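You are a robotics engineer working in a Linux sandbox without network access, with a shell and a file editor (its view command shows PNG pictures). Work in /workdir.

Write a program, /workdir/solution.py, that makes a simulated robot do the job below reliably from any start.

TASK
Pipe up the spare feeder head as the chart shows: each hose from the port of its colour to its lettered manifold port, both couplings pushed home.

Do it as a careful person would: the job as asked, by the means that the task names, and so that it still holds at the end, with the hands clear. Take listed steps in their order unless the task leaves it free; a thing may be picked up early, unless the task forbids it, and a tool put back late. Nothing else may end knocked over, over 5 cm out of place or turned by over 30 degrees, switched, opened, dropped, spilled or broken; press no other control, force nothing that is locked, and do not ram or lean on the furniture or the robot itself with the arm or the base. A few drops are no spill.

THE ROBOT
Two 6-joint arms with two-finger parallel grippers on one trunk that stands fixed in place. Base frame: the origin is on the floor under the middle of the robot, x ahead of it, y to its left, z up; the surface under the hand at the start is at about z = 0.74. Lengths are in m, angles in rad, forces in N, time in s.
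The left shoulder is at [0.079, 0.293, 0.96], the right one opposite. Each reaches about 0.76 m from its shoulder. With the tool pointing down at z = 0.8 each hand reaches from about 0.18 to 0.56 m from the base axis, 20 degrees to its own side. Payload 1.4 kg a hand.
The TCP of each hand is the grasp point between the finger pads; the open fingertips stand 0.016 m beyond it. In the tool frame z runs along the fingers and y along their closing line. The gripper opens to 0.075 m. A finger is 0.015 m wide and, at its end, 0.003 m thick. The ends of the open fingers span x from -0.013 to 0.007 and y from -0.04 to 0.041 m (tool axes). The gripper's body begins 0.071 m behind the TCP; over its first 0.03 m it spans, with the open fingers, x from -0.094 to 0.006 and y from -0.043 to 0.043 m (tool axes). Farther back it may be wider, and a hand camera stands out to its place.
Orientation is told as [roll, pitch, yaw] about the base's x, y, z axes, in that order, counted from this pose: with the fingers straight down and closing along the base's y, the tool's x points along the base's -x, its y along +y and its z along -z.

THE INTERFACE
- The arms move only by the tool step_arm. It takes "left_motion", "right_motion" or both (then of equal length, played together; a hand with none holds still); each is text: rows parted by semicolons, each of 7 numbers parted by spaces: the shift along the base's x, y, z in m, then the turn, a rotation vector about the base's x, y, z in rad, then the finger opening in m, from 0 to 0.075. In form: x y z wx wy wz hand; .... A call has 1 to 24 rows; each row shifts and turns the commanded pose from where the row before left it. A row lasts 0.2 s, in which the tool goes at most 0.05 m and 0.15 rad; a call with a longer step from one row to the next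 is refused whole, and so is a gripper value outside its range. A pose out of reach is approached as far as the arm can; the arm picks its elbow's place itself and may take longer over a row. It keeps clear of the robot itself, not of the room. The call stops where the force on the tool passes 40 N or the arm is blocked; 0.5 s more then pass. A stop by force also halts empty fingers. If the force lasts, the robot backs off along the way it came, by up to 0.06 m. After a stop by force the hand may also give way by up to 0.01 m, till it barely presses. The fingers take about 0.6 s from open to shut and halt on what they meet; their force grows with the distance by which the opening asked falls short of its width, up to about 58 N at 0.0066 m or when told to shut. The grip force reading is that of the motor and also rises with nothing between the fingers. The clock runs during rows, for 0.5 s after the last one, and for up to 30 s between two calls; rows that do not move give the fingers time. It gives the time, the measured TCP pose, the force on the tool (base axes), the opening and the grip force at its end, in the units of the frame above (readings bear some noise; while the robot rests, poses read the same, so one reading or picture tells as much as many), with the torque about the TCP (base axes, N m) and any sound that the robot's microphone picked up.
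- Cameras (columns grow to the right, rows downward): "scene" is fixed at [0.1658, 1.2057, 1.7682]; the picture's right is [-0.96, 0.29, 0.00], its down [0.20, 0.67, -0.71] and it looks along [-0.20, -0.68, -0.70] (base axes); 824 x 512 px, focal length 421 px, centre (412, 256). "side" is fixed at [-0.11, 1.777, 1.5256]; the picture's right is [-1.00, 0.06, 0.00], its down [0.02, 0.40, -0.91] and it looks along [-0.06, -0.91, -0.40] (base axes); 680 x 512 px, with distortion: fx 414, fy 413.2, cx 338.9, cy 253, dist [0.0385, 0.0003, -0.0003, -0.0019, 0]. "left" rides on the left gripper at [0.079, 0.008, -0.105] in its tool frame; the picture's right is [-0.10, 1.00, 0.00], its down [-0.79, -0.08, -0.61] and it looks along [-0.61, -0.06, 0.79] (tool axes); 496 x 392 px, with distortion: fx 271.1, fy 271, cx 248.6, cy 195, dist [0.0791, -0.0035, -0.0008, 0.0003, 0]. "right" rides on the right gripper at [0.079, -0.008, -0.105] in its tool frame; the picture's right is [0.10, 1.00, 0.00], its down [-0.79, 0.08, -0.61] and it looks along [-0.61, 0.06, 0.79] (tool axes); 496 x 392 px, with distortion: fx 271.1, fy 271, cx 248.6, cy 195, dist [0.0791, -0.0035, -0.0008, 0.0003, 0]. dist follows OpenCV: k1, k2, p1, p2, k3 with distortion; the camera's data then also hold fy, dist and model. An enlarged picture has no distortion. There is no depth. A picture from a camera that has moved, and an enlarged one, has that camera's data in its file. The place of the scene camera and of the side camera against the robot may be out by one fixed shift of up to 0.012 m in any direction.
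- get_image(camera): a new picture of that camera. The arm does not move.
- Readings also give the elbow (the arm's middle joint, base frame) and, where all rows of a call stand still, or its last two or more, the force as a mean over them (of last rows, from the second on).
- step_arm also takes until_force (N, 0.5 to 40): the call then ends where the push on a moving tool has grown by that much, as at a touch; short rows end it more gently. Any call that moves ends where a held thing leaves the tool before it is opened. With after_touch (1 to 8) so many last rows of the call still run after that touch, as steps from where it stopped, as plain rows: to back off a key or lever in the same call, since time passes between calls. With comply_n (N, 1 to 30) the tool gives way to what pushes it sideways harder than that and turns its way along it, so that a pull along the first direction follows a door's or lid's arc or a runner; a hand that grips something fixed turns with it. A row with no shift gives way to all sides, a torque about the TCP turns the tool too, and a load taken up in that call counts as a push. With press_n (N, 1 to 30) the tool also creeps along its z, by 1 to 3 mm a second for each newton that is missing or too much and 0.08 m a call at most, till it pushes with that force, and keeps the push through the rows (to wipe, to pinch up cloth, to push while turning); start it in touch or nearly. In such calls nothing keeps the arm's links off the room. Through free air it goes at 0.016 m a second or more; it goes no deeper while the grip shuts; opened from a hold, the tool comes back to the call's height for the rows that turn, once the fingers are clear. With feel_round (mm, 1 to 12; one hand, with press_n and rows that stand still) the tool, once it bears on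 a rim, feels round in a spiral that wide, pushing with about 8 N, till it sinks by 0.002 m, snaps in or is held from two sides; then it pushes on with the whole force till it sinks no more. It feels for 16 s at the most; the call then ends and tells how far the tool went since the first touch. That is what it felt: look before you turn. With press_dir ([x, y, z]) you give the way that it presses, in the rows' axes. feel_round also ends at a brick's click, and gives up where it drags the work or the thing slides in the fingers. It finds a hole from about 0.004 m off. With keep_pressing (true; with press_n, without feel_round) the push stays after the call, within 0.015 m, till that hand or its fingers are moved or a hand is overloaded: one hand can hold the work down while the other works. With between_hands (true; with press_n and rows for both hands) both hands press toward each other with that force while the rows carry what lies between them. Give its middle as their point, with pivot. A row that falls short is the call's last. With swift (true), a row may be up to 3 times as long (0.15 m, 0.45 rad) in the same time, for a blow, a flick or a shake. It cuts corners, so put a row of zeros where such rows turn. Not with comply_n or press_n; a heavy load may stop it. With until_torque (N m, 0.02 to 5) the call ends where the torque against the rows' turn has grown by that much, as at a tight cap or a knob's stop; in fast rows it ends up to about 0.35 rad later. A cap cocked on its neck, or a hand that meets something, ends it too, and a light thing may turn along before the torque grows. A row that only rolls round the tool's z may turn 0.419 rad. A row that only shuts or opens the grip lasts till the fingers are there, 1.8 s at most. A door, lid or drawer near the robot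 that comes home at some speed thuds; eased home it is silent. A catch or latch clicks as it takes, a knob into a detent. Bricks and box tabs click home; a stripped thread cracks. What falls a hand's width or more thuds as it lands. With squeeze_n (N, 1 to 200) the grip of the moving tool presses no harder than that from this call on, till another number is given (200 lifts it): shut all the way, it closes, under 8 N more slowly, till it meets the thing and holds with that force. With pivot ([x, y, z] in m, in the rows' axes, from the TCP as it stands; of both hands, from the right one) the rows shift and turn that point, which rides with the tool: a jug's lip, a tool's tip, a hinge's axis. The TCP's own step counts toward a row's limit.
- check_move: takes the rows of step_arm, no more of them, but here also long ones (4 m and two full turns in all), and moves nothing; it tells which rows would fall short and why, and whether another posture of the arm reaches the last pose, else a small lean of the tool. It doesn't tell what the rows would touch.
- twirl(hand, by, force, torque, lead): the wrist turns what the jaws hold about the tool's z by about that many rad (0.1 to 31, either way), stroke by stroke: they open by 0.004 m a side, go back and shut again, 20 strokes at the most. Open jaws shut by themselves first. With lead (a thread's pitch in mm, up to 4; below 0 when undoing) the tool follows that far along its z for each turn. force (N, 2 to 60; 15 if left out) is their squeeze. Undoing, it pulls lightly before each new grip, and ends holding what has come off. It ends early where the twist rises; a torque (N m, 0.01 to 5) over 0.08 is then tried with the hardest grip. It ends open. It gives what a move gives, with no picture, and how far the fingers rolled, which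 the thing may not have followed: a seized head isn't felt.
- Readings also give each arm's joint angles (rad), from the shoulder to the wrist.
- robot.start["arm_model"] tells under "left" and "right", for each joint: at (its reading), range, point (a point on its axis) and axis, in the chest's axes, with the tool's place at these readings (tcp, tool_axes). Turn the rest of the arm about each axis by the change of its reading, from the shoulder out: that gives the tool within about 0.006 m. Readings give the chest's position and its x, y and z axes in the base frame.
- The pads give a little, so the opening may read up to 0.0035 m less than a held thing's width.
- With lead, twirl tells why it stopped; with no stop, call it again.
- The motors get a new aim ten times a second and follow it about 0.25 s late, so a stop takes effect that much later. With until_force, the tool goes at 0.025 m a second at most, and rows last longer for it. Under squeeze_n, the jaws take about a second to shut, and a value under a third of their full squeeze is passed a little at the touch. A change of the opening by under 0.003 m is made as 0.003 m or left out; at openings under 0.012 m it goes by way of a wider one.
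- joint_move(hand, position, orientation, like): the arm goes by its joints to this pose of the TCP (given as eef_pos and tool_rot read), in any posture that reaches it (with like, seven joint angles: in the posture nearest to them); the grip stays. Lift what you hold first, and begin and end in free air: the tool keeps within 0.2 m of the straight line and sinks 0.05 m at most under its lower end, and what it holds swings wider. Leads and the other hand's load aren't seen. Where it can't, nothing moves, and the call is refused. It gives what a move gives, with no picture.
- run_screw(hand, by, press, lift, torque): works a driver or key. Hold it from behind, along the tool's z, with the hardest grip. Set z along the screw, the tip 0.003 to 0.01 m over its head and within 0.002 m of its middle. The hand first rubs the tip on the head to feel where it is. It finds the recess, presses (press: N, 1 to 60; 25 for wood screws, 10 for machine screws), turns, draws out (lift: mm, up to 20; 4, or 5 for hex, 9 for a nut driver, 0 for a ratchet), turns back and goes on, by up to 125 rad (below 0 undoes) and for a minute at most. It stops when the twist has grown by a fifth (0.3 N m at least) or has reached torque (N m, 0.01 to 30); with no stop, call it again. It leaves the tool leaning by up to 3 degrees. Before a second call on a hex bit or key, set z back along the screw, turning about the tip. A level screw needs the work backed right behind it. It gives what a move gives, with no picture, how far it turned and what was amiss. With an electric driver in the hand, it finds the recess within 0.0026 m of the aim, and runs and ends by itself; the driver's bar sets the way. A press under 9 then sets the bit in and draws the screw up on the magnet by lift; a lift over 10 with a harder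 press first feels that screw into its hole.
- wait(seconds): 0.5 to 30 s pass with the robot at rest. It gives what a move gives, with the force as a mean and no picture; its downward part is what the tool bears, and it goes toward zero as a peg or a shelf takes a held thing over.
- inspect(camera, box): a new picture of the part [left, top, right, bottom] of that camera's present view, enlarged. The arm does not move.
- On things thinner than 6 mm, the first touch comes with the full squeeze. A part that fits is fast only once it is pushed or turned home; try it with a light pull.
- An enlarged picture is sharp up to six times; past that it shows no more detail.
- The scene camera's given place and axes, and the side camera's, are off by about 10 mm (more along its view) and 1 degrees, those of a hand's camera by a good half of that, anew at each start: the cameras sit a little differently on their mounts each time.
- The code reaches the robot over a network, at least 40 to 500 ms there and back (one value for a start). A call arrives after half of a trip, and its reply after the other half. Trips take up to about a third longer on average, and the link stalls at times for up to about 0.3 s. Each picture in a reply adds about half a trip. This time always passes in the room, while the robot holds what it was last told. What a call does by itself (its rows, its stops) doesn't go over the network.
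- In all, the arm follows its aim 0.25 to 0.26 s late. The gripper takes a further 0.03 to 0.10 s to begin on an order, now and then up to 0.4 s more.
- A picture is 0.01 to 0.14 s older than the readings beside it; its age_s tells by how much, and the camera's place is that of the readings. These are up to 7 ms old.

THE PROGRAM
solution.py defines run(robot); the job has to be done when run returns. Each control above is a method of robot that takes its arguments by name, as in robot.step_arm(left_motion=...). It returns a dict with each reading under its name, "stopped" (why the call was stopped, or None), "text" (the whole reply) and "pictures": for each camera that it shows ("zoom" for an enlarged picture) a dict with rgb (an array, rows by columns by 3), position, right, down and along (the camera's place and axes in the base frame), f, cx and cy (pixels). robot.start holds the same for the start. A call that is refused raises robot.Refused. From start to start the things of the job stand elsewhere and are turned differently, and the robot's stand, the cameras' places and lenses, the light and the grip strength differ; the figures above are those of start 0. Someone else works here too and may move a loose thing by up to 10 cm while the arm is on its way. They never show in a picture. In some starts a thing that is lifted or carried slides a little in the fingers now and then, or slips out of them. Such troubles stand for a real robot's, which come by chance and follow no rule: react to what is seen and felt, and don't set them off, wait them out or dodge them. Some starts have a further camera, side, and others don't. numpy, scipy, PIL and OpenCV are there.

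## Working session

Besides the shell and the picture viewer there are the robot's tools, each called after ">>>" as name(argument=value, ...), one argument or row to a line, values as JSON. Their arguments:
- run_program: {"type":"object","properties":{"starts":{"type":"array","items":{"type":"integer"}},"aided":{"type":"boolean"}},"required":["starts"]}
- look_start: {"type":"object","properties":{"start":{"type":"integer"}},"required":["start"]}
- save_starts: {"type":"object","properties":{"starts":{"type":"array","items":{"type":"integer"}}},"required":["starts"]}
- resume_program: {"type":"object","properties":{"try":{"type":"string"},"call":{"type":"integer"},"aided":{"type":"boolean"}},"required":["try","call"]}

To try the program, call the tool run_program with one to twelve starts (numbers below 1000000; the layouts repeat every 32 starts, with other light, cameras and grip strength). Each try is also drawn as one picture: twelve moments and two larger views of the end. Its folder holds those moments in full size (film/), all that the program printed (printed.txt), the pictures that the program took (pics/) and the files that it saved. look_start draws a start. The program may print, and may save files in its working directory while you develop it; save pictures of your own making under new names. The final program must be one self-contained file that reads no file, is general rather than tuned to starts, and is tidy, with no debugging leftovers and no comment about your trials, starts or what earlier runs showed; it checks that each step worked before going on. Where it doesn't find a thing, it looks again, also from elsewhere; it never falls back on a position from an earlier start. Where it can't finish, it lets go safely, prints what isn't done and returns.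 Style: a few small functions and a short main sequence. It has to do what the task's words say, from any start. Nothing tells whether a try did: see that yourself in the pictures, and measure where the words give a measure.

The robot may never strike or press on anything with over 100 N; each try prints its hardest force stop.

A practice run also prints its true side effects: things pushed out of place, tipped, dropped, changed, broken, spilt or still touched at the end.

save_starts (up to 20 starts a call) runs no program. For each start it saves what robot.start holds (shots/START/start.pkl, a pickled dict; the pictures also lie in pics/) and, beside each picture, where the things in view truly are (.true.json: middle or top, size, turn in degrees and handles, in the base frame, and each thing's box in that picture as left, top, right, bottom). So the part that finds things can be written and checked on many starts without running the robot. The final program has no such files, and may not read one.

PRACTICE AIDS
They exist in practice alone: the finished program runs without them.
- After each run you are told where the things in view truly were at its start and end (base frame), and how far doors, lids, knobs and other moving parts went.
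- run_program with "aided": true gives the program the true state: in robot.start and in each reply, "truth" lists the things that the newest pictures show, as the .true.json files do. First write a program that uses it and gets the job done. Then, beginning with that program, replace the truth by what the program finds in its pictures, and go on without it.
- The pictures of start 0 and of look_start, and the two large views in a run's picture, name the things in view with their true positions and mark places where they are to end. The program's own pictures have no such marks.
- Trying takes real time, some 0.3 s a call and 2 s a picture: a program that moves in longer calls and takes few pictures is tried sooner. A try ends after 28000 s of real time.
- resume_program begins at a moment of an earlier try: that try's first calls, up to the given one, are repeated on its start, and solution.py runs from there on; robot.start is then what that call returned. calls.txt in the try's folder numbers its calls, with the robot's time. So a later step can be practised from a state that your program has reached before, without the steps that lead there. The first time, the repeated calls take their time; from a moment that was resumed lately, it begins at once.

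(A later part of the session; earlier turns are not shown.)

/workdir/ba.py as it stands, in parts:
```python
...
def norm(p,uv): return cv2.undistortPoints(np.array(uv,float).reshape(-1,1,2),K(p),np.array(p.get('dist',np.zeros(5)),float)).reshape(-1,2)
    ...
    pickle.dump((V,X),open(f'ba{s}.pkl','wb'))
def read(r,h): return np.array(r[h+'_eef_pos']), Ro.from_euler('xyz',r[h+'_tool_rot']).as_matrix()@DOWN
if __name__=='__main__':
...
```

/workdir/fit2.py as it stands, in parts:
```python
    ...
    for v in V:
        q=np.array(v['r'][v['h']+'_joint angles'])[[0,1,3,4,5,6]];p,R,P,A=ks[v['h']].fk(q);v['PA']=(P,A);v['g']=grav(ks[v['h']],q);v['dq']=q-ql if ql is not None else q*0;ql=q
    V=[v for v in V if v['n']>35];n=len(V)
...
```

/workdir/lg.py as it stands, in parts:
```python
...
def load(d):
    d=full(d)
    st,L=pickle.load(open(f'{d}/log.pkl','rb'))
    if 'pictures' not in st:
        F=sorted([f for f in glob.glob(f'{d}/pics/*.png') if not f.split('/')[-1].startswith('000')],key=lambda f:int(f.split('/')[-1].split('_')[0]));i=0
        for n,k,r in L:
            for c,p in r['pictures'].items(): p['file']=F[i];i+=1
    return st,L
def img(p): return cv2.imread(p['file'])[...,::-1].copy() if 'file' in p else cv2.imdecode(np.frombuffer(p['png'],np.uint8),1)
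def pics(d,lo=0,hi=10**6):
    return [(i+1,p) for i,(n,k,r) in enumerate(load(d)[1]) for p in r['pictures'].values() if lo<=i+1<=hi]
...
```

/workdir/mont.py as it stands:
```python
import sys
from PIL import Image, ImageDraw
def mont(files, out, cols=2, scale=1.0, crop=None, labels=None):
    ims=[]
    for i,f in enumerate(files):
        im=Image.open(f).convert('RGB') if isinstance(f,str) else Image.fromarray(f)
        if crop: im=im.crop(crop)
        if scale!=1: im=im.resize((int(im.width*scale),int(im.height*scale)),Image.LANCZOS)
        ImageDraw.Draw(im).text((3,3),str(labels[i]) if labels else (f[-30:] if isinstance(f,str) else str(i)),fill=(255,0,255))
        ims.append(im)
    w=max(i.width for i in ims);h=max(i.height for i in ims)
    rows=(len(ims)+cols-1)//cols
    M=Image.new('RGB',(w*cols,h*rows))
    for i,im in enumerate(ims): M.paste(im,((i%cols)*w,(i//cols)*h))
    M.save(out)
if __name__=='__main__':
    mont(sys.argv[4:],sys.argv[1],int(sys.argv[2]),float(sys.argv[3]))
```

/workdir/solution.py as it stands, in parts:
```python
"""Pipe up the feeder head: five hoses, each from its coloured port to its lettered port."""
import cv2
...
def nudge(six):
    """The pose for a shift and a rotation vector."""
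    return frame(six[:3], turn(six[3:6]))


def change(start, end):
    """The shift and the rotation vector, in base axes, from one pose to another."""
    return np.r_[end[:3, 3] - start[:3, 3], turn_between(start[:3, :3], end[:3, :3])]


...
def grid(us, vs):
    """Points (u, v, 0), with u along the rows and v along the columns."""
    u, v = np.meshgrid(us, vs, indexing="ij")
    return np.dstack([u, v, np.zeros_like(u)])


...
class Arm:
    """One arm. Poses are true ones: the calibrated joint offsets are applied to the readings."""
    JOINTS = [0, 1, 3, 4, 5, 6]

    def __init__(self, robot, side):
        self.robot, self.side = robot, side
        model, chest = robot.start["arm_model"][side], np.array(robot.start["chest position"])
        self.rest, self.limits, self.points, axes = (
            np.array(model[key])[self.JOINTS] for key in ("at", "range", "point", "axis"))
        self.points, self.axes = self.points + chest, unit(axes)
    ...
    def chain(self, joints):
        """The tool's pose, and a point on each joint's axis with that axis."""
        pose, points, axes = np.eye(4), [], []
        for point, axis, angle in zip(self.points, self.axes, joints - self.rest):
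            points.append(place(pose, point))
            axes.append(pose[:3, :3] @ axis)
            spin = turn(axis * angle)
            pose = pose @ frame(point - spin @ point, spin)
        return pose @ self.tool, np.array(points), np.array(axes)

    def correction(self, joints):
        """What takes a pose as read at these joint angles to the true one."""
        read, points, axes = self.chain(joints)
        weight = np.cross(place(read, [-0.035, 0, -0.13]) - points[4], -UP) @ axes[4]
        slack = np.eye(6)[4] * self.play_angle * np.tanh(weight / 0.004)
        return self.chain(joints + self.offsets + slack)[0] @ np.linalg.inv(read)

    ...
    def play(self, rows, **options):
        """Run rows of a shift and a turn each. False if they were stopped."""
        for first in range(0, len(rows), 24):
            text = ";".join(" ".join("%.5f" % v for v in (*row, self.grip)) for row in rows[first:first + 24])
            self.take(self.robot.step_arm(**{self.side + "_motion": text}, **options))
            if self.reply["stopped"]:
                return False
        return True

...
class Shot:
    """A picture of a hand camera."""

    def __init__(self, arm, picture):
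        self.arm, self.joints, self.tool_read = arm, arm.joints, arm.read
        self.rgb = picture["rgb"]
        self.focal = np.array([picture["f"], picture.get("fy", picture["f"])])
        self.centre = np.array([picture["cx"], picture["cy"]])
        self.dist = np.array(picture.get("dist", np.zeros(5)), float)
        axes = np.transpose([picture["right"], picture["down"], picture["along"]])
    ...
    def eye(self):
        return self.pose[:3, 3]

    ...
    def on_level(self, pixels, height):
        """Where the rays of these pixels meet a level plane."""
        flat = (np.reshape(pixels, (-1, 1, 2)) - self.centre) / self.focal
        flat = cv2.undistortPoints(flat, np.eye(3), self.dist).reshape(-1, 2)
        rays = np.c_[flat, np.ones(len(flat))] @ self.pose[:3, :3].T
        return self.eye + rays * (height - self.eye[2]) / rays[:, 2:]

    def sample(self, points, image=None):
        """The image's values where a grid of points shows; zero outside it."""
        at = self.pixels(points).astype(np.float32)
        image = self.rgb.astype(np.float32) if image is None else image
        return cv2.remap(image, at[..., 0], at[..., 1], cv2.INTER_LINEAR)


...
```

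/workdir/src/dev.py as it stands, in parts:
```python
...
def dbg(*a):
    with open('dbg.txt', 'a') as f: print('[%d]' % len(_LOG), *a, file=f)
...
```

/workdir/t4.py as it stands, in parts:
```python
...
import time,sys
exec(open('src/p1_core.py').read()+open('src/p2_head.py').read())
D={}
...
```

View /workdir/v/a.png

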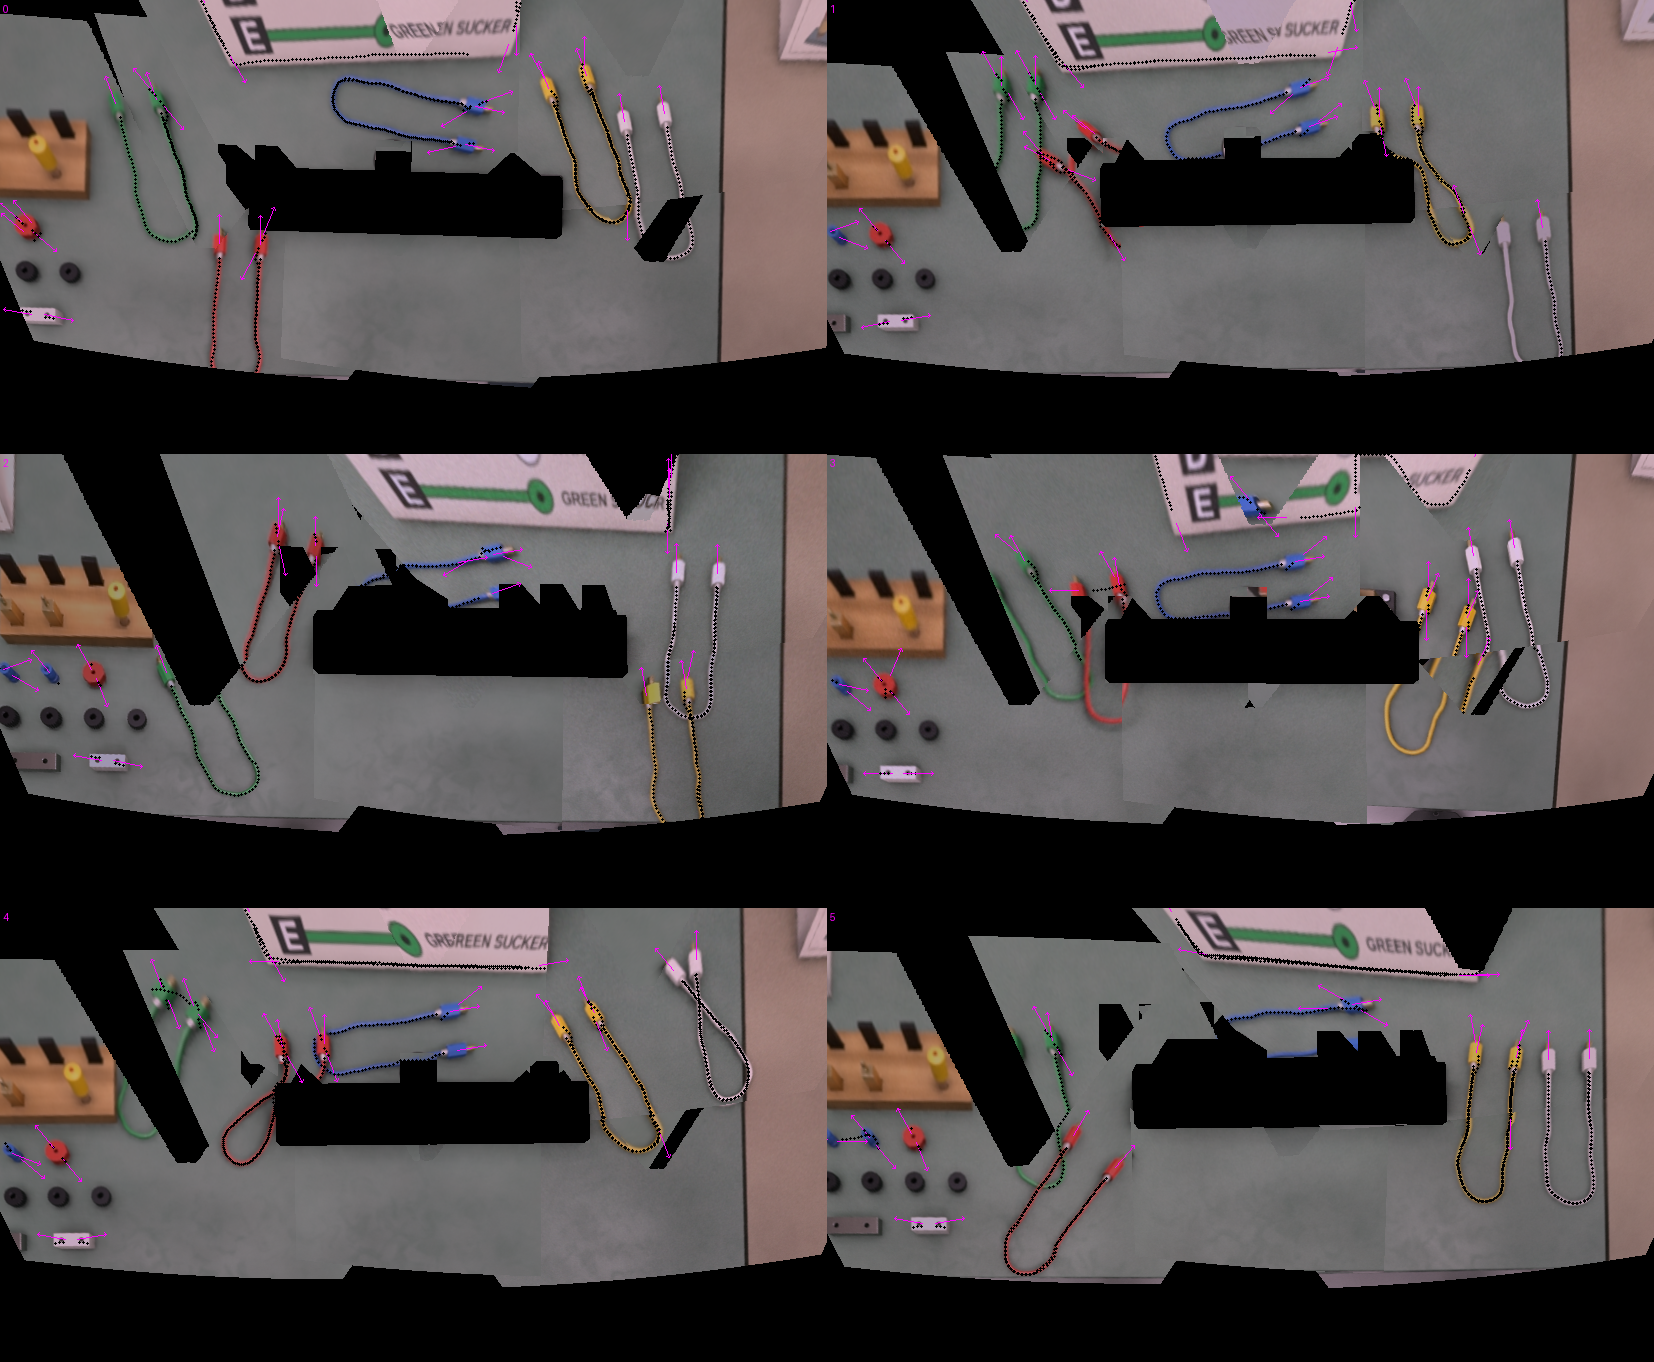

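```bash
cd /workdir
python - <<'E'
import json,glob,pickle,numpy as np,collections
np.set_printoptions(precision=3,suppress=True,linewidth=200)
D=collections.defaultdict(list)
for s in range(32):
    seen={}
    for f in glob.glob(f'shots/{s}/pics/*.true.json'):
        for t in json.load(open(f))['things']:
            seen[(t['name'],tuple(t['centre']))]=t
    for t in seen.values(): D[t['name']].append(t)
for n,ts in D.items():
    c=np.array([t['centre'] for t in ts]);top=[t.get('foot_top_z',[0,t.get('top_z',0)])[1] for t in ts]
    print(n,len(ts),c.min(0),c.max(0),'top',max(top),ts[0].get('size'))
st=pickle.load(open('shots/0/start.pkl','rb'))
m=st['arm_model']['left']
for k,v in m.items(): print(k,np.array(v).tolist())
P=np.array([[*pickle.load(open(f'shots/{s}/start.pkl','rb'))['left_eef_pos'],*pickle.load(open(f'shots/{s}/start.pkl','rb'))['right_eef_pos'],*pickle.load(open(f'shots/{s}/start.pkl','rb'))['chest position']] for s in range(32)])
print(P.min(0),P.max(0))
from lg import *
st,L=load('020')
for n,k,r in L:
    if n=='inspect': p=r['pictures']['zoom'];print(k,img(p).shape,p['f'])
print(open('runs/020_start14/dbg.txt').read()[-3800:])
E
```

```text
green hose 32 [0.32  0.428 0.744] [0.594 0.678 0.75 ] top 0.761 None
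green coupling 64 [0.406 0.421 0.748] [0.718 0.68  0.749] top 0.757 [0.017, 0.017, 0.05]
red hose 32 [0.295 0.285 0.744] [0.56  0.619 0.813] top 0.887 None
red coupling 64 [0.411 0.249 0.748] [0.683 0.59  0.75 ] top 0.765 [0.017, 0.017, 0.05]
blue hose 32 [0.589 0.097 0.744] [0.697 0.382 0.767] top 0.803 None
blue coupling 64 [ 0.579 -0.029  0.748] [0.696 0.263 0.749] top 0.757 [0.017, 0.017, 0.05]
yellow hose 32 [ 0.315 -0.225  0.744] [0.575 0.043 0.781] top 0.835 None
yellow coupling 64 [ 0.425 -0.235  0.748] [0.701 0.055 0.751] top 0.765 [0.017, 0.017, 0.05]
white hose 32 [ 0.313 -0.361  0.744] [ 0.608 -0.093  0.752] top 0.768 None
white coupling 64 [ 0.429 -0.344  0.748] [ 0.722 -0.108  0.751] top 0.763 [0.017, 0.017, 0.05]
end cone 20 [ 0.483 -0.655  0.751] [ 0.533 -0.505  0.751] top 0.762 [0.042, 0.042, 0.022]
jogger pad 11 [0.323 0.635 0.751] [0.323 0.685 0.751] top 0.762 [0.018, 0.05, 0.022]
thumb nut 1 [0.388 0.596 0.748] [0.388 0.596 0.748] top 0.756 [0.028, 0.028, 0.016]
at [0.37699, 0.01082, 0.0, 1.59837, 1.52996, 1.57167, 0.37298]
range [[-2.58309, 3.01942], [-1.53589, 2.05949], [0.0, 0.0], [0.03491, 3.05433], [-1.53589, 1.53589], [0.03491, 3.10669], [-2.05949, 2.05949]]
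point [[0.06, 0.3, -0.0409], [0.0786, 0.2926, 0.0], [0.0786, 0.2926, 0.0], [0.0812, 0.2916, 0.264], [0.311, 0.2006, 0.3146], [0.3479, 0.186, 0.2406], [0.3112, 0.2005, 0.2053]]
axis [[0.0, 0.0, -1.0], [0.3682, 0.9298, 0.0], [0.0, 0.0, 0.0], [0.3682, 0.9298, 0.0], [0.3682, 0.9298, 0.0], [0.9297, -0.3682, 0.0024], [-0.0026, 0.0001, 1.0]]
slides [False, False, False, False, False, False, False]
tcp [0.2676, 0.2007, 0.0741]
tool_axes [[-1.0, 0.0041, -0.0026], [0.0041, 1.0, -0.0001], [0.0026, -0.0001, -1.0]]
[ 0.181  0.196  0.998  0.272 -0.416  0.884 -0.    -0.     0.96 ] [ 0.326  0.529  1.035  0.401 -0.024  1.018  0.     0.     0.96 ]
{'camera': 'left', 'box': [115, 50, 385, 215]} (388, 496, 3) 507.5
{'camera': 'left', 'box': [115, 50, 385, 215]} (388, 496, 3) 507.5
{'camera': 'right', 'box': [115, 50, 385, 215]} (388, 496, 3) 507.5
{'camera': 'right', 'box': [115, 50, 385, 215]} (388, 496, 3) 507.5
{'camera': 'left', 'box': [185, 140, 305, 236]} (388, 496, 3) 1097.5
{'camera': 'left', 'box': [185, 140, 305, 236]} (388, 496, 3) 1097.5
{'camera': 'left', 'box': [185, 140, 305, 236]} (388, 496, 3) 1097.5
{'camera': 'left', 'box': [185, 140, 305, 236]} (388, 496, 3) 1097.5
{'camera': 'left', 'box': [185, 140, 305, 236]} (388, 496, 3) 1097.5
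{'camera': 'left', 'box': [185, 140, 305, 236]} (388, 496, 3) 1097.5
{'camera': 'left', 'box': [185, 140, 305, 236]} (388, 496, 3) 1097.5
{'camera': 'left', 'box': [185, 140, 305, 236]} (388, 496, 3) 1097.5
{'camera': 'left', 'box': [185, 140, 305, 236]} (388, 496, 3) 1097.5
{'camera': 'left', 'box': [185, 140, 305, 236]} (388, 496, 3) 1097.5
{'camera': 'left', 'box': [185, 140, 305, 236]} (388, 496, 3) 1097.5
{'camera': 'left', 'box': [185, 140, 305, 236]} (388, 496, 3) 1097.5
{'camera': 'left', 'box': [185, 140, 305, 236]} (388, 496, 3) 1097.5
{'camera': 'left', 'box': [185, 140, 305, 236]} (388, 496, 3) 1097.5
{'camera': 'left', 'box': [185, 140, 305, 236]} (388, 496, 3) 1097.5
{'camera': 'left', 'box': [185, 140, 305, 236]} (388, 496, 3) 1097.5
{'camera': 'left', 'box': [185, 140, 305, 236]} (388, 496, 3) 1097.5
{'camera': 'left', 'box': [185, 140, 305, 236]} (388, 496, 3) 1097.5
{'camera': 'left', 'box': [185, 140, 305, 236]} (388, 496, 3) 1097.5
{'camera': 'left', 'box': [185, 140, 305, 236]} (388, 496, 3) 1097.5
{'camera': 'right', 'box': [215, 81, 295, 145]} (388, 496, 3) 1678.6
{'camera': 'left', 'box': [185, 140, 305, 236]} (388, 496, 3) 1097.5
{'camera': 'left', 'box': [185, 140, 305, 236]} (388, 496, 3) 1097.5
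{'camera': 'left', 'box': [185, 140, 305, 236]} (388, 496, 3) 1097.5
{'camera': 'left', 'box': [185, 140, 305, 236]} (388, 496, 3) 1097.5
{'camera': 'right', 'box': [215, 81, 295, 145]} (388, 496, 3) 1678.6
4731 0.1658 0.7799]
[36] standoff [-43.4   0.   -1.7] [-0.4  0.3 -0.3] F [0.2 0.  0.7] ([], None)
[39] far tip [-29.1   0.3   2.2] [-0.3  1.1  0.6] inhand [ 1.8 -0.   2.1 -0.4  1.5  0.4] F [ 0.5 -0.2 -0.8] ([], None) [([0.427, 0.262, 0.78], 90)]
[41] -0.01 tip [-5.6  0.3  2.9] [ 0.  -0.1  0.6] inhand [ 4.1 -0.4  1.1 -0.1  0.7  0.1] F [-1.5  0.2  0.3] ([], None) [([0.449, 0.261, 0.782], 91)]
[43] -0.005 tip [-6.8  0.3 -0.7] [0.2 0.5 0.6] inhand [ 3.6 -0.1  1.1  0.   0.8  0.2] F [-0.9  1.2  0.9] ([], None) [([0.448, 0.261, 0.779], 90)]
[45] -0.003 tip [-0.8 -0.3  0.6] [-0.1 -0.1  0.5] inhand [ 4.2 -0.1  0.7 -0.2  0.6  0.1] F [-1.1  0.6 -0.2] ([], None) [([0.453, 0.261, 0.78], 90)]
[47] (0, '1.2 0.7') tip [ 0.6 -0.1  0.4] [ 0.  -0.   0.6] inhand [ 4.1 -0.4  1.  -0.2  0.6  0.2] F [-1.6 -0.5  1. ] ([], None) [([0.455, 0.261, 0.78], 90)]
[49] (0, '2.7 1.0') tip [ 0.8  0.5 -0.1] [-0.1  0.4  0.6] inhand [ 4.  -0.2  0.9 -0.3  0.7  0.2] F [-1.7 -0.3  0.9] ([], None) [([0.455, 0.262, 0.78], 90)]
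[51] (2, '3.0 1.6') tip [2.  0.6 0.8] [0.3 0.2 0.7] inhand [ 4.1 -0.2  0.9 -0.1  0.6  0.2] F [-2.5 -0.2  0.3] ([], None) [([0.456, 0.262, 0.78], 90)]
[53] (4, '3.6 2.8') tip [3.6 0.3 1.2] [ 0.5 -0.2  0.7] inhand [ 3.9 -0.5  0.7  0.   0.4  0.2] F [-3.  0.  0.] ([], None) [([0.457, 0.262, 0.78], 90)]
[55] (4, '4.8 3.1') tip [4.  0.6 1.2] [ 0.3 -0.1  0.7] inhand [ 4.  -0.5  0.8 -0.2  0.4  0.1] F [-6.2 -0.8  0.3] ([], None) [([0.457, 0.262, 0.78], 90)]
[57] (6, '5.1 6.1') tip [7.8 0.4 1.5] [ 0.3 -0.3  0.8] inhand [ 4.3 -0.3  0.6 -0.1  0.4  0.1] F [-3.3  0.1 -1.6] ([], None) [([0.46, 0.262, 0.78], 90)]
[59] (6, '8.1 7.1') tip [8.8 0.7 1.4] [ 0.4 -0.1  0.8] inhand [ 4.3 -0.1  0.9 -0.1  0.5  0.1] F [-8.4  1.   3.3] ([], None) [([0.461, 0.262, 0.78], 90)]
[61] (8, '9.1 7.3') tip [9.6 1.6 2.2] [ 0.6 -0.2  0.9] inhand [ 4.3 -0.2  1.1 -0.   0.4  0.1] F [-5.3 -0.2 -3.5] ([], None) [([0.461, 0.262, 0.78], 90)]
[63] (10, '9.3 7.7') tip [10.2  0.8  2. ] [ 0.6 -0.5  0.8] inhand [ 4.  -0.6  1.   0.2  0.4  0.2] F [-9.6  0.   3. ] ([], None) [([0.462, 0.262, 0.78], 90)]
[65] (12, '9.7 8.1') tip [11.2  1.4  3. ] [ 0.6 -0.3  0.9] inhand [4.1 0.  1.  0.1 0.4 0.3] F [-10.2   0.3  -0.2] ([], None) [([0.462, 0.262, 0.78], 90)]
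[67] (14, '10.1 8.9') tip [12.5  2.   3.3] [ 0.3 -0.4  1. ] inhand [ 4.  -0.2  1.  -0.1  0.4  0.2] F [-12.1  -0.1   1.2] ([], None) [([0.462, 0.262, 0.78], 90)]
[69] (16, '10.9 8.9') tip [13.   2.2  3.9] [ 0.4 -0.4  0.9] inhand [ 4.1 -0.3  1.1  0.   0.3  0.2] F [-14.8  -1.1  -0.5] ([], None) [([0.462, 0.262, 0.78], 90)]
[71] (18, '10.9 9.2') tip [13.9  1.9  4.2] [ 0.6 -0.5  1. ] inhand [ 4.  -0.3  1.1  0.   0.5  0.1] F [-14.7   0.8  -3.1] ([], None) [([0.463, 0.262, 0.78], 90)]
[73] (20, '11.2 9.3') tip [14.1  2.3  4.8] [ 0.5 -0.5  1.1] inhand [ 3.7 -0.   1.1  0.1  0.7  0.3] F [-14.9   0.2  -2.8] ([], None) [([0.463, 0.262, 0.78], 90)]
[75] (22, '11.3 12.9') tip [17.4  2.3  5.1] [0.2 1.6 1.1] inhand [ 2.7 -0.2  0.5 -0.3  3.8  0.1] F [-13.9   0.   -6.8] ([], None) [([0.467, 0.262, 0.781], 88)]
[77] (22, '14.9 13.3') tip [17.5  2.1  4.9] [-0.   1.7  1.1] inhand [ 2.5 -0.2  0.7 -0.6  3.9  0.1] F [-21.6   1.3   0.2] ([], None) [([0.467, 0.262, 0.781], 88)]
[80] eased tip [13.3  1.3 -0.7] [-0.1 -1.3  0.4] inhand [ 4.7 -0.1  1.1 -0.4 -1.  -0.1] F [-5.1  0.3  9. ] ([], None) [([0.467, 0.262, 0.779], 92)]
[82] pull tip [12.   0.1 -1.2] [ 0.1 -1.9 -0.1] inhand [ 4.6 -0.3  1.9 -0.2 -2.3 -0.2] F [-3.6  0.3  9.9] ([], None) [([0.467, 0.262, 0.779], 93)]
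[84] eased tip [13.1  0.5 -0. ] [ 0.5 -2.2  0.1] inhand [ 4.5 -0.4  1.9  0.1 -2.4 -0.1] F [-4.4  1.   5.8] ([], None) [([0.467, 0.262, 0.779], 93)]
[86] open tip [11.5  0.5  0.8] [ 0.3 -0.9  0.2] inhand [ 2.9 -0.3  2.5 -0.1 -0.9 -0. ] F [ 0.   0.7 -0.1] ([], None) [([0.467, 0.262, 0.779], 92)]
[87] real 122 cpu 13
```

```bash
cd /workdir; mkdir -p old; cp -r src old/src_ctx2; cat > src/p1_core.py <<'E'
"""Pipe up the feeder head: five hoses, each from its coloured port to its lettered port."""
from collections import namedtuple

import cv2
import numpy as np
from scipy.ndimage import gaussian_filter1d
from scipy.optimize import least_squares
from scipy.spatial.transform import Rotation

BENCH = 0.74
AHEAD, LEFT, UP = np.eye(3)
FINGERS_DOWN = np.diag([-1.0, 1.0, -1.0])


class Failure(Exception):
    """The job can't go on."""


# ---------------------------------------------------------------- geometry (of single poses or arrays of them)

def turn(vector):
    vector = np.asarray(vector, float)
    return Rotation.from_rotvec(vector.reshape(-1, 3)).as_matrix().reshape(*vector.shape, 3)


def about(axis, degrees):
    return turn(np.radians(degrees)[..., None] * axis)


def unit(vector):
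    return vector / np.linalg.norm(vector, axis=-1, keepdims=True)


def frame(point=np.zeros(3), axes=np.eye(3)):
    pose = np.zeros(np.broadcast_shapes(np.shape(point)[:-1], axes.shape[:-2]) + (4, 4))
    pose[..., :3, :3], pose[..., :3, 3], pose[..., 3, 3] = axes, point, 1
    return pose


def place(pose, points):
    points = np.asarray(points)
    return points @ np.swapaxes(pose[..., :3, :3], -1, -2) + (pose[..., None, :3, 3] if pose.ndim > 2 else pose[:3, 3])


def seen_from(pose, points):
    return place(np.linalg.inv(pose), points)


def nudge(six):
    """The pose for a shift and a rotation vector."""
    return frame(six[:3], turn(six[3:6]))


def change(start, end):
    """The shift and the rotation vector, in base axes, from one pose to another."""
    spin = end[..., :3, :3] @ np.swapaxes(start[..., :3, :3], -1, -2)
    vector = Rotation.from_matrix(spin.reshape(-1, 3, 3)).as_rotvec().reshape(spin.shape[:-1])
    return np.concatenate([end[..., :3, 3] - start[..., :3, 3], vector], axis=-1)


def rows_for(six, pace):
    count = int(max(np.linalg.norm(six[:3]) / pace, np.linalg.norm(six[3:]) / 0.14)) + 1
    return [six / count] * count


def shifted(pose, by):
    return frame(by) @ pose


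def heading(vector):
    return np.degrees(np.arctan2(vector[..., 1], vector[..., 0]))


def hand_axes(yaw, tilt):
    """Fingers down, leant forward by tilt, then turned about the vertical by yaw (degrees)."""
    return about(UP, yaw) @ about(-LEFT, tilt) @ FINGERS_DOWN


def combinations(*values):
    """Every combination of these values, one in each row."""
    return np.reshape(np.meshgrid(*values, indexing="ij"), (len(values), -1)).T


def grid(us, vs):
    """Points (u, v, 0), with u along the rows and v along the columns."""
    return combinations(us, vs, [0]).reshape(len(us), len(vs), 3)


# ---------------------------------------------------------------- arms and cameras

WIDE = 0.075
CAMERA = np.array([0.079, 0, -0.105])
SAFE_HEIGHT = 0.89


class Arm:
    """One arm. Poses are true ones: the calibrated joint offsets are applied to the readings."""
    JOINTS = [0, 1, 3, 4, 5, 6]

    def __init__(self, robot, side):
        self.robot, self.side, self.sign = robot, side, 1 if side == "left" else -1
        model, chest = robot.start["arm_model"][side], np.array(robot.start["chest position"])
        self.rest, limits, points, axes = (
            np.array(model[key])[self.JOINTS] for key in ("at", "range", "point", "axis"))
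        self.points, self.axes = points + chest, unit(axes)
        self.low, self.high = np.maximum(limits[:, 0] + 0.06, [-9, -9, 0.5, -9, -9, -9]), limits[:, 1] - 0.06
        self.tool = frame(chest + model["tcp"], Rotation.from_matrix(np.transpose(model["tool_axes"])).as_matrix())
        self.offsets, self.mount, self.play_angle = np.zeros(6), np.zeros(6), 0.0
        self.grip, self.tint = WIDE, None
        self.take(robot.start)

    def take(self, reply):
        self.reply = reply
        self.joints = np.array(reply[self.side + "_joint angles"])[self.JOINTS]
        self.read = frame(reply[self.side + "_eef_pos"],
                          Rotation.from_euler("xyz", reply[self.side + "_tool_rot"]).as_matrix() @ FINGERS_DOWN)
        self.width = reply[self.side + "_width"]
        self.force = np.array(reply[self.side + "_force"])

    def chain(self, joints):
        """The tool's pose, and a point on each joint's axis with that axis."""
        spins = turn(self.axes * (joints - self.rest)[..., None])
        links = frame(self.points - (spins @ self.points[..., None])[..., 0], spins)
        for i in range(1, 6):
            links[..., i, :, :] = links[..., i - 1, :, :] @ links[..., i, :, :]
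        points, axes = ((links[..., :3, :3] @ rest[..., None])[..., 0] for rest in (self.points, self.axes))
        return links[..., 5, :, :] @ self.tool, points + links[..., :3, 3], axes

    def correction(self, joints):
        """What takes a pose as read at these joint angles to the true one."""
        read, points, axes = self.chain(joints)
        weight = np.cross(place(read, [-0.035, 0, -0.13]) - points[4], -UP) @ axes[4]
        slack = np.eye(6)[4] * self.play_angle * np.tanh(weight / 0.004)
        return self.chain(joints + self.offsets + slack)[0] @ np.linalg.inv(read)

    @property
    def pose(self):
        return self.correction(self.joints) @ self.read

    def solve(self, poses, lever=0.2):
        """The joint readings that come nearest to these poses, and whether they reach them."""
        joints = np.zeros(poses.shape[:-2] + (6,)) + [0, 0.6, 1.5, 0.8, 1.57, 0]
        joints[..., 0] = np.radians(heading(poses[..., :3, 3] - self.points[0])) * self.axes[0, 2]
        weights, free = np.repeat([1, lever], 3), np.ones(joints.shape, bool)
        for _ in range(25):
            now, points, axes = self.chain(joints + self.offsets)
            miss = change(now, poses) * weights
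            slopes = np.concatenate([np.cross(axes, now[..., None, :3, 3] - points), axes], axis=-1) * weights
            pull = (slopes @ miss[..., None])[..., 0]
            free = np.where(pull > 0, joints < self.high, joints > self.low)[..., None]
            normal = slopes * free @ np.swapaxes(slopes * free, -1, -2) + 3e-4 * np.eye(6)
            step = np.linalg.solve(normal, pull[..., None] * free)[..., 0]
            step /= np.maximum(1, np.abs(step).max(axis=-1, keepdims=True) / 0.5)
            joints = np.clip(joints + step, self.low, self.high)
        return joints, np.linalg.norm(miss, axis=-1) < 0.0005

    def reaches(self, poses):
        return self.solve(poses)[1]

    def nearest(self, pose):
        """This pose, or the nearest that the arm can take."""
        return self.chain(self.solve(pose, lever=0.05)[0] + self.offsets)[0]

    def play(self, rows, **options):
        """Run rows of a shift and a turn each. False if they were stopped."""
        for first in range(0, len(rows), 24):
            text = ";".join(" ".join("%.5f" % v for v in (*row, self.grip)) for row in rows[first:first + 24])
            self.take(self.robot.step_arm(**{self.side + "_motion": text}, **options))
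            if self.reply["stopped"]:
                return False
        return True

    def move(self, *poses, pace=0.045):
        """Go through these poses in straight lines, at pace metres a row, and ease into the last."""
        rows, last = [], self.read
        for pose, joints in zip(poses, self.solve(np.array(poses))[0]):
            goal = np.linalg.inv(self.correction(joints)) @ pose
            rows += rows_for(change(last, goal), pace)
            last = goal
        return self.play(rows[:-1] + [rows[-1] * part for part in (0.55, 0.27, 0.12, 0.06, 0)])

    def route(self, *stops):
        """Poses that lead the joints evenly through these stops, or as near to them as they can come."""
        path = np.vstack([self.joints, self.solve(np.array(stops), lever=0.05)[0]])
        legs = [np.linspace(a, b, int(np.abs(b - a).max() / 0.27) + 2)[1:] for a, b in zip(path, path[1:])]
        return list(self.chain(np.vstack(legs) + self.offsets)[0])

    def travel(self, pose, *then):
        """Go to this pose by way of the free air over the bench, then through the others."""
        ends = [shifted(end, UP * max(0, SAFE_HEIGHT - end[2, 3])) for end in (self.pose, pose)]
        near = np.linalg.norm(change(*ends)[:2]) < 0.04 and np.linalg.norm(change(*ends)[3:]) < 0.35
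        return self.move(*self.route(*([] if near else ends), pose), *then)

    def set_grip(self, width, **options):
        self.grip = width
        self.play([np.zeros(6)] * 2, **options)

    def park(self):
        home = frame([0.22, 0.48 * self.sign, 1.0], hand_axes(40 * self.sign, 6))
        if np.linalg.norm(change(self.pose, home)[:3]) > 0.03:
            self.travel(home)

    def look(self, box=None):
        if box is None:
            return Shot(self, self.robot.get_image(camera=self.side)["pictures"][self.side])
        return Shot(self, self.robot.inspect(camera=self.side, box=box)["pictures"]["zoom"])


class Shot:
    """A picture of a hand camera."""

    def __init__(self, arm, picture):
        self.arm, self.joints, self.tool_read, self.width = arm, arm.joints, arm.read, arm.width
        self.rgb = picture["rgb"].astype(np.float32)
        self.focal = np.array([picture["f"], picture.get("fy", picture["f"])])
        self.centre = np.array([picture["cx"], picture["cy"]])
        self.dist = np.array(picture.get("dist", np.zeros(5)), float)
        axes = np.transpose([picture["right"], picture["down"], picture["along"]])
        self.read = frame(picture["position"], Rotation.from_matrix(axes).as_matrix())
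        self.update()

    def update(self):
        correction = self.arm.correction(self.joints)
        self.pose, self.tool = correction @ self.read @ nudge(self.arm.mount), correction @ self.tool_read
        self.eye = self.pose[:3, 3]

    def pixels(self, points, pose=None):
        local = seen_from(self.pose if pose is None else pose, points)
        depth = np.maximum(local[..., 2], 1e-3)
        x, y = local[..., 0] / depth, local[..., 1] / depth
        k1, k2, p1, p2, k3 = self.dist
        r2 = np.minimum(x * x + y * y, 4)
        gain = 1 + r2 * (k1 + r2 * (k2 + r2 * k3))
        return np.stack([x * gain + 2 * p1 * x * y + p2 * (r2 + 2 * x * x),
                         y * gain + 2 * p2 * x * y + p1 * (r2 + 2 * y * y)], -1) * self.focal + self.centre

    def on_level(self, pixels, height):
        """Where the rays of these pixels meet a level plane."""
        flat = (np.reshape(pixels, (-1, 1, 2)) - self.centre) / self.focal
        flat = cv2.undistortPoints(flat, np.eye(3), self.dist).reshape(-1, 2)
        rays = np.c_[flat, np.ones(len(flat))] @ self.pose[:3, :3].T
        return self.eye + rays * (height - self.eye[2]) / rays[:, 2:]

    def sample(self, points, image=None):
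        """The image's values where a grid of points shows; zero outside it."""
        return cv2.remap(self.rgb if image is None else image, np.float32(self.pixels(points)), None, cv2.INTER_LINEAR)


def view_of(target, distance, yaw, tilt, roll=0):
    """A pose from which the target shows in the open part of the picture, clear of the fingers."""
    axes = hand_axes(yaw, tilt) @ about(UP, roll)
    return frame(target - axes @ (np.array([-0.33, 0, 0.94]) * distance + CAMERA), axes)

E
cat > t15.py <<'E'
import pickle,types,time,numpy as np
np.set_printoptions(precision=3,suppress=True,linewidth=200)
exec(open('src/p1_core.py').read())
st=pickle.load(open('shots/0/start.pkl','rb'))
a=Arm(types.SimpleNamespace(start=st),'left')
print(change(a.chain(a.joints)[0],a.read))
t=time.time()
for i in range(200): a.chain(a.joints)
print('chain',(time.time()-t)/200)
rng=np.random.default_rng(0)
q=rng.uniform([-1,0,.55,-.5,.9,-1.9],[1,1.6,2.4,1.4,2.2,1.9],(4000,6));P=a.chain(q)[0]
k=(P[:,2,2]<-0.7)&(P[:,2,3]>.74);P=P[k];q=q[k]
t=time.time();j,ok=a.solve(P);print(len(P),ok.mean(),time.time()-t);print(q[~ok][:8])
t=time.time();print(a.solve(P[0]),time.time()-t)
for p in [frame([.75,.3,.9],hand_axes(0,30)),frame([.5,.3,1.1],hand_axes(0,0)),frame([.2,.3,.87],hand_axes(0,30)),frame([.3,.3,.87],hand_axes(150,30))]:
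    print(change(p,a.nearest(p)))
for tilt in (0,10,20,30,40):
    x=np.arange(.1,.8,.005);ok=a.reaches(frame(np.c_[x,0*x+.3,0*x+.756],hand_axes(0,tilt)));print(tilt,x[ok].min(),x[ok].max())
E
python t15.py
```

```text
[ 0.001  0.    -0.     0.    -0.    -0.001]
chain 3.830432891845703e-05
1071 1.0 0.13081836700439453
[]
(array([0.189, 0.541, 1.274, 1.192, 1.195, 0.468]), np.True_) 0.004788875579833984
[-0.016  0.     0.008  0.    -0.367 -0.   ]
[-0.002  0.    -0.004 -0.    -0.477 -0.   ]
[ 0. -0.  0.  0.  0.  0.]
[-0.001  0.004 -0.    -0.428 -0.064 -0.401]
0 0.13000000000000003 0.5450000000000004
10 0.17000000000000007 0.5850000000000004
20 0.2150000000000001 0.6300000000000004
30 0.2600000000000001 0.6700000000000005
40 0.30000000000000016 0.7100000000000005
```

```bash
cd /workdir; python - <<'E'
from lg import *
ims=[]
for d in ('011_start4','011_start19','011_start27'):
    P=pics(d)
    print(d,[i for i,p in P])
    ims+= [img(P[k][1])[::-1,::-1].copy() for k in (2,3,8)]
mont(ims,'v/a.png',3,0.9)
E
```

```text
011_start4 [3, 5, 7, 9, 11, 13, 15, 17, 19, 21, 22, 24, 26, 28, 32, 34, 36, 38, 40, 42, 44, 46, 47, 49]
011_start19 [3, 5, 7, 9, 11, 13, 15, 17, 19, 21, 22, 24, 26, 28, 32, 34, 36, 38, 40, 42, 44, 46, 47, 49, 51]
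011_start27 [3, 5, 7, 9, 11, 13, 15, 17, 19, 20, 22, 24, 26, 30, 32, 34, 36, 38, 40, 42, 44, 45, 47, 49]
```

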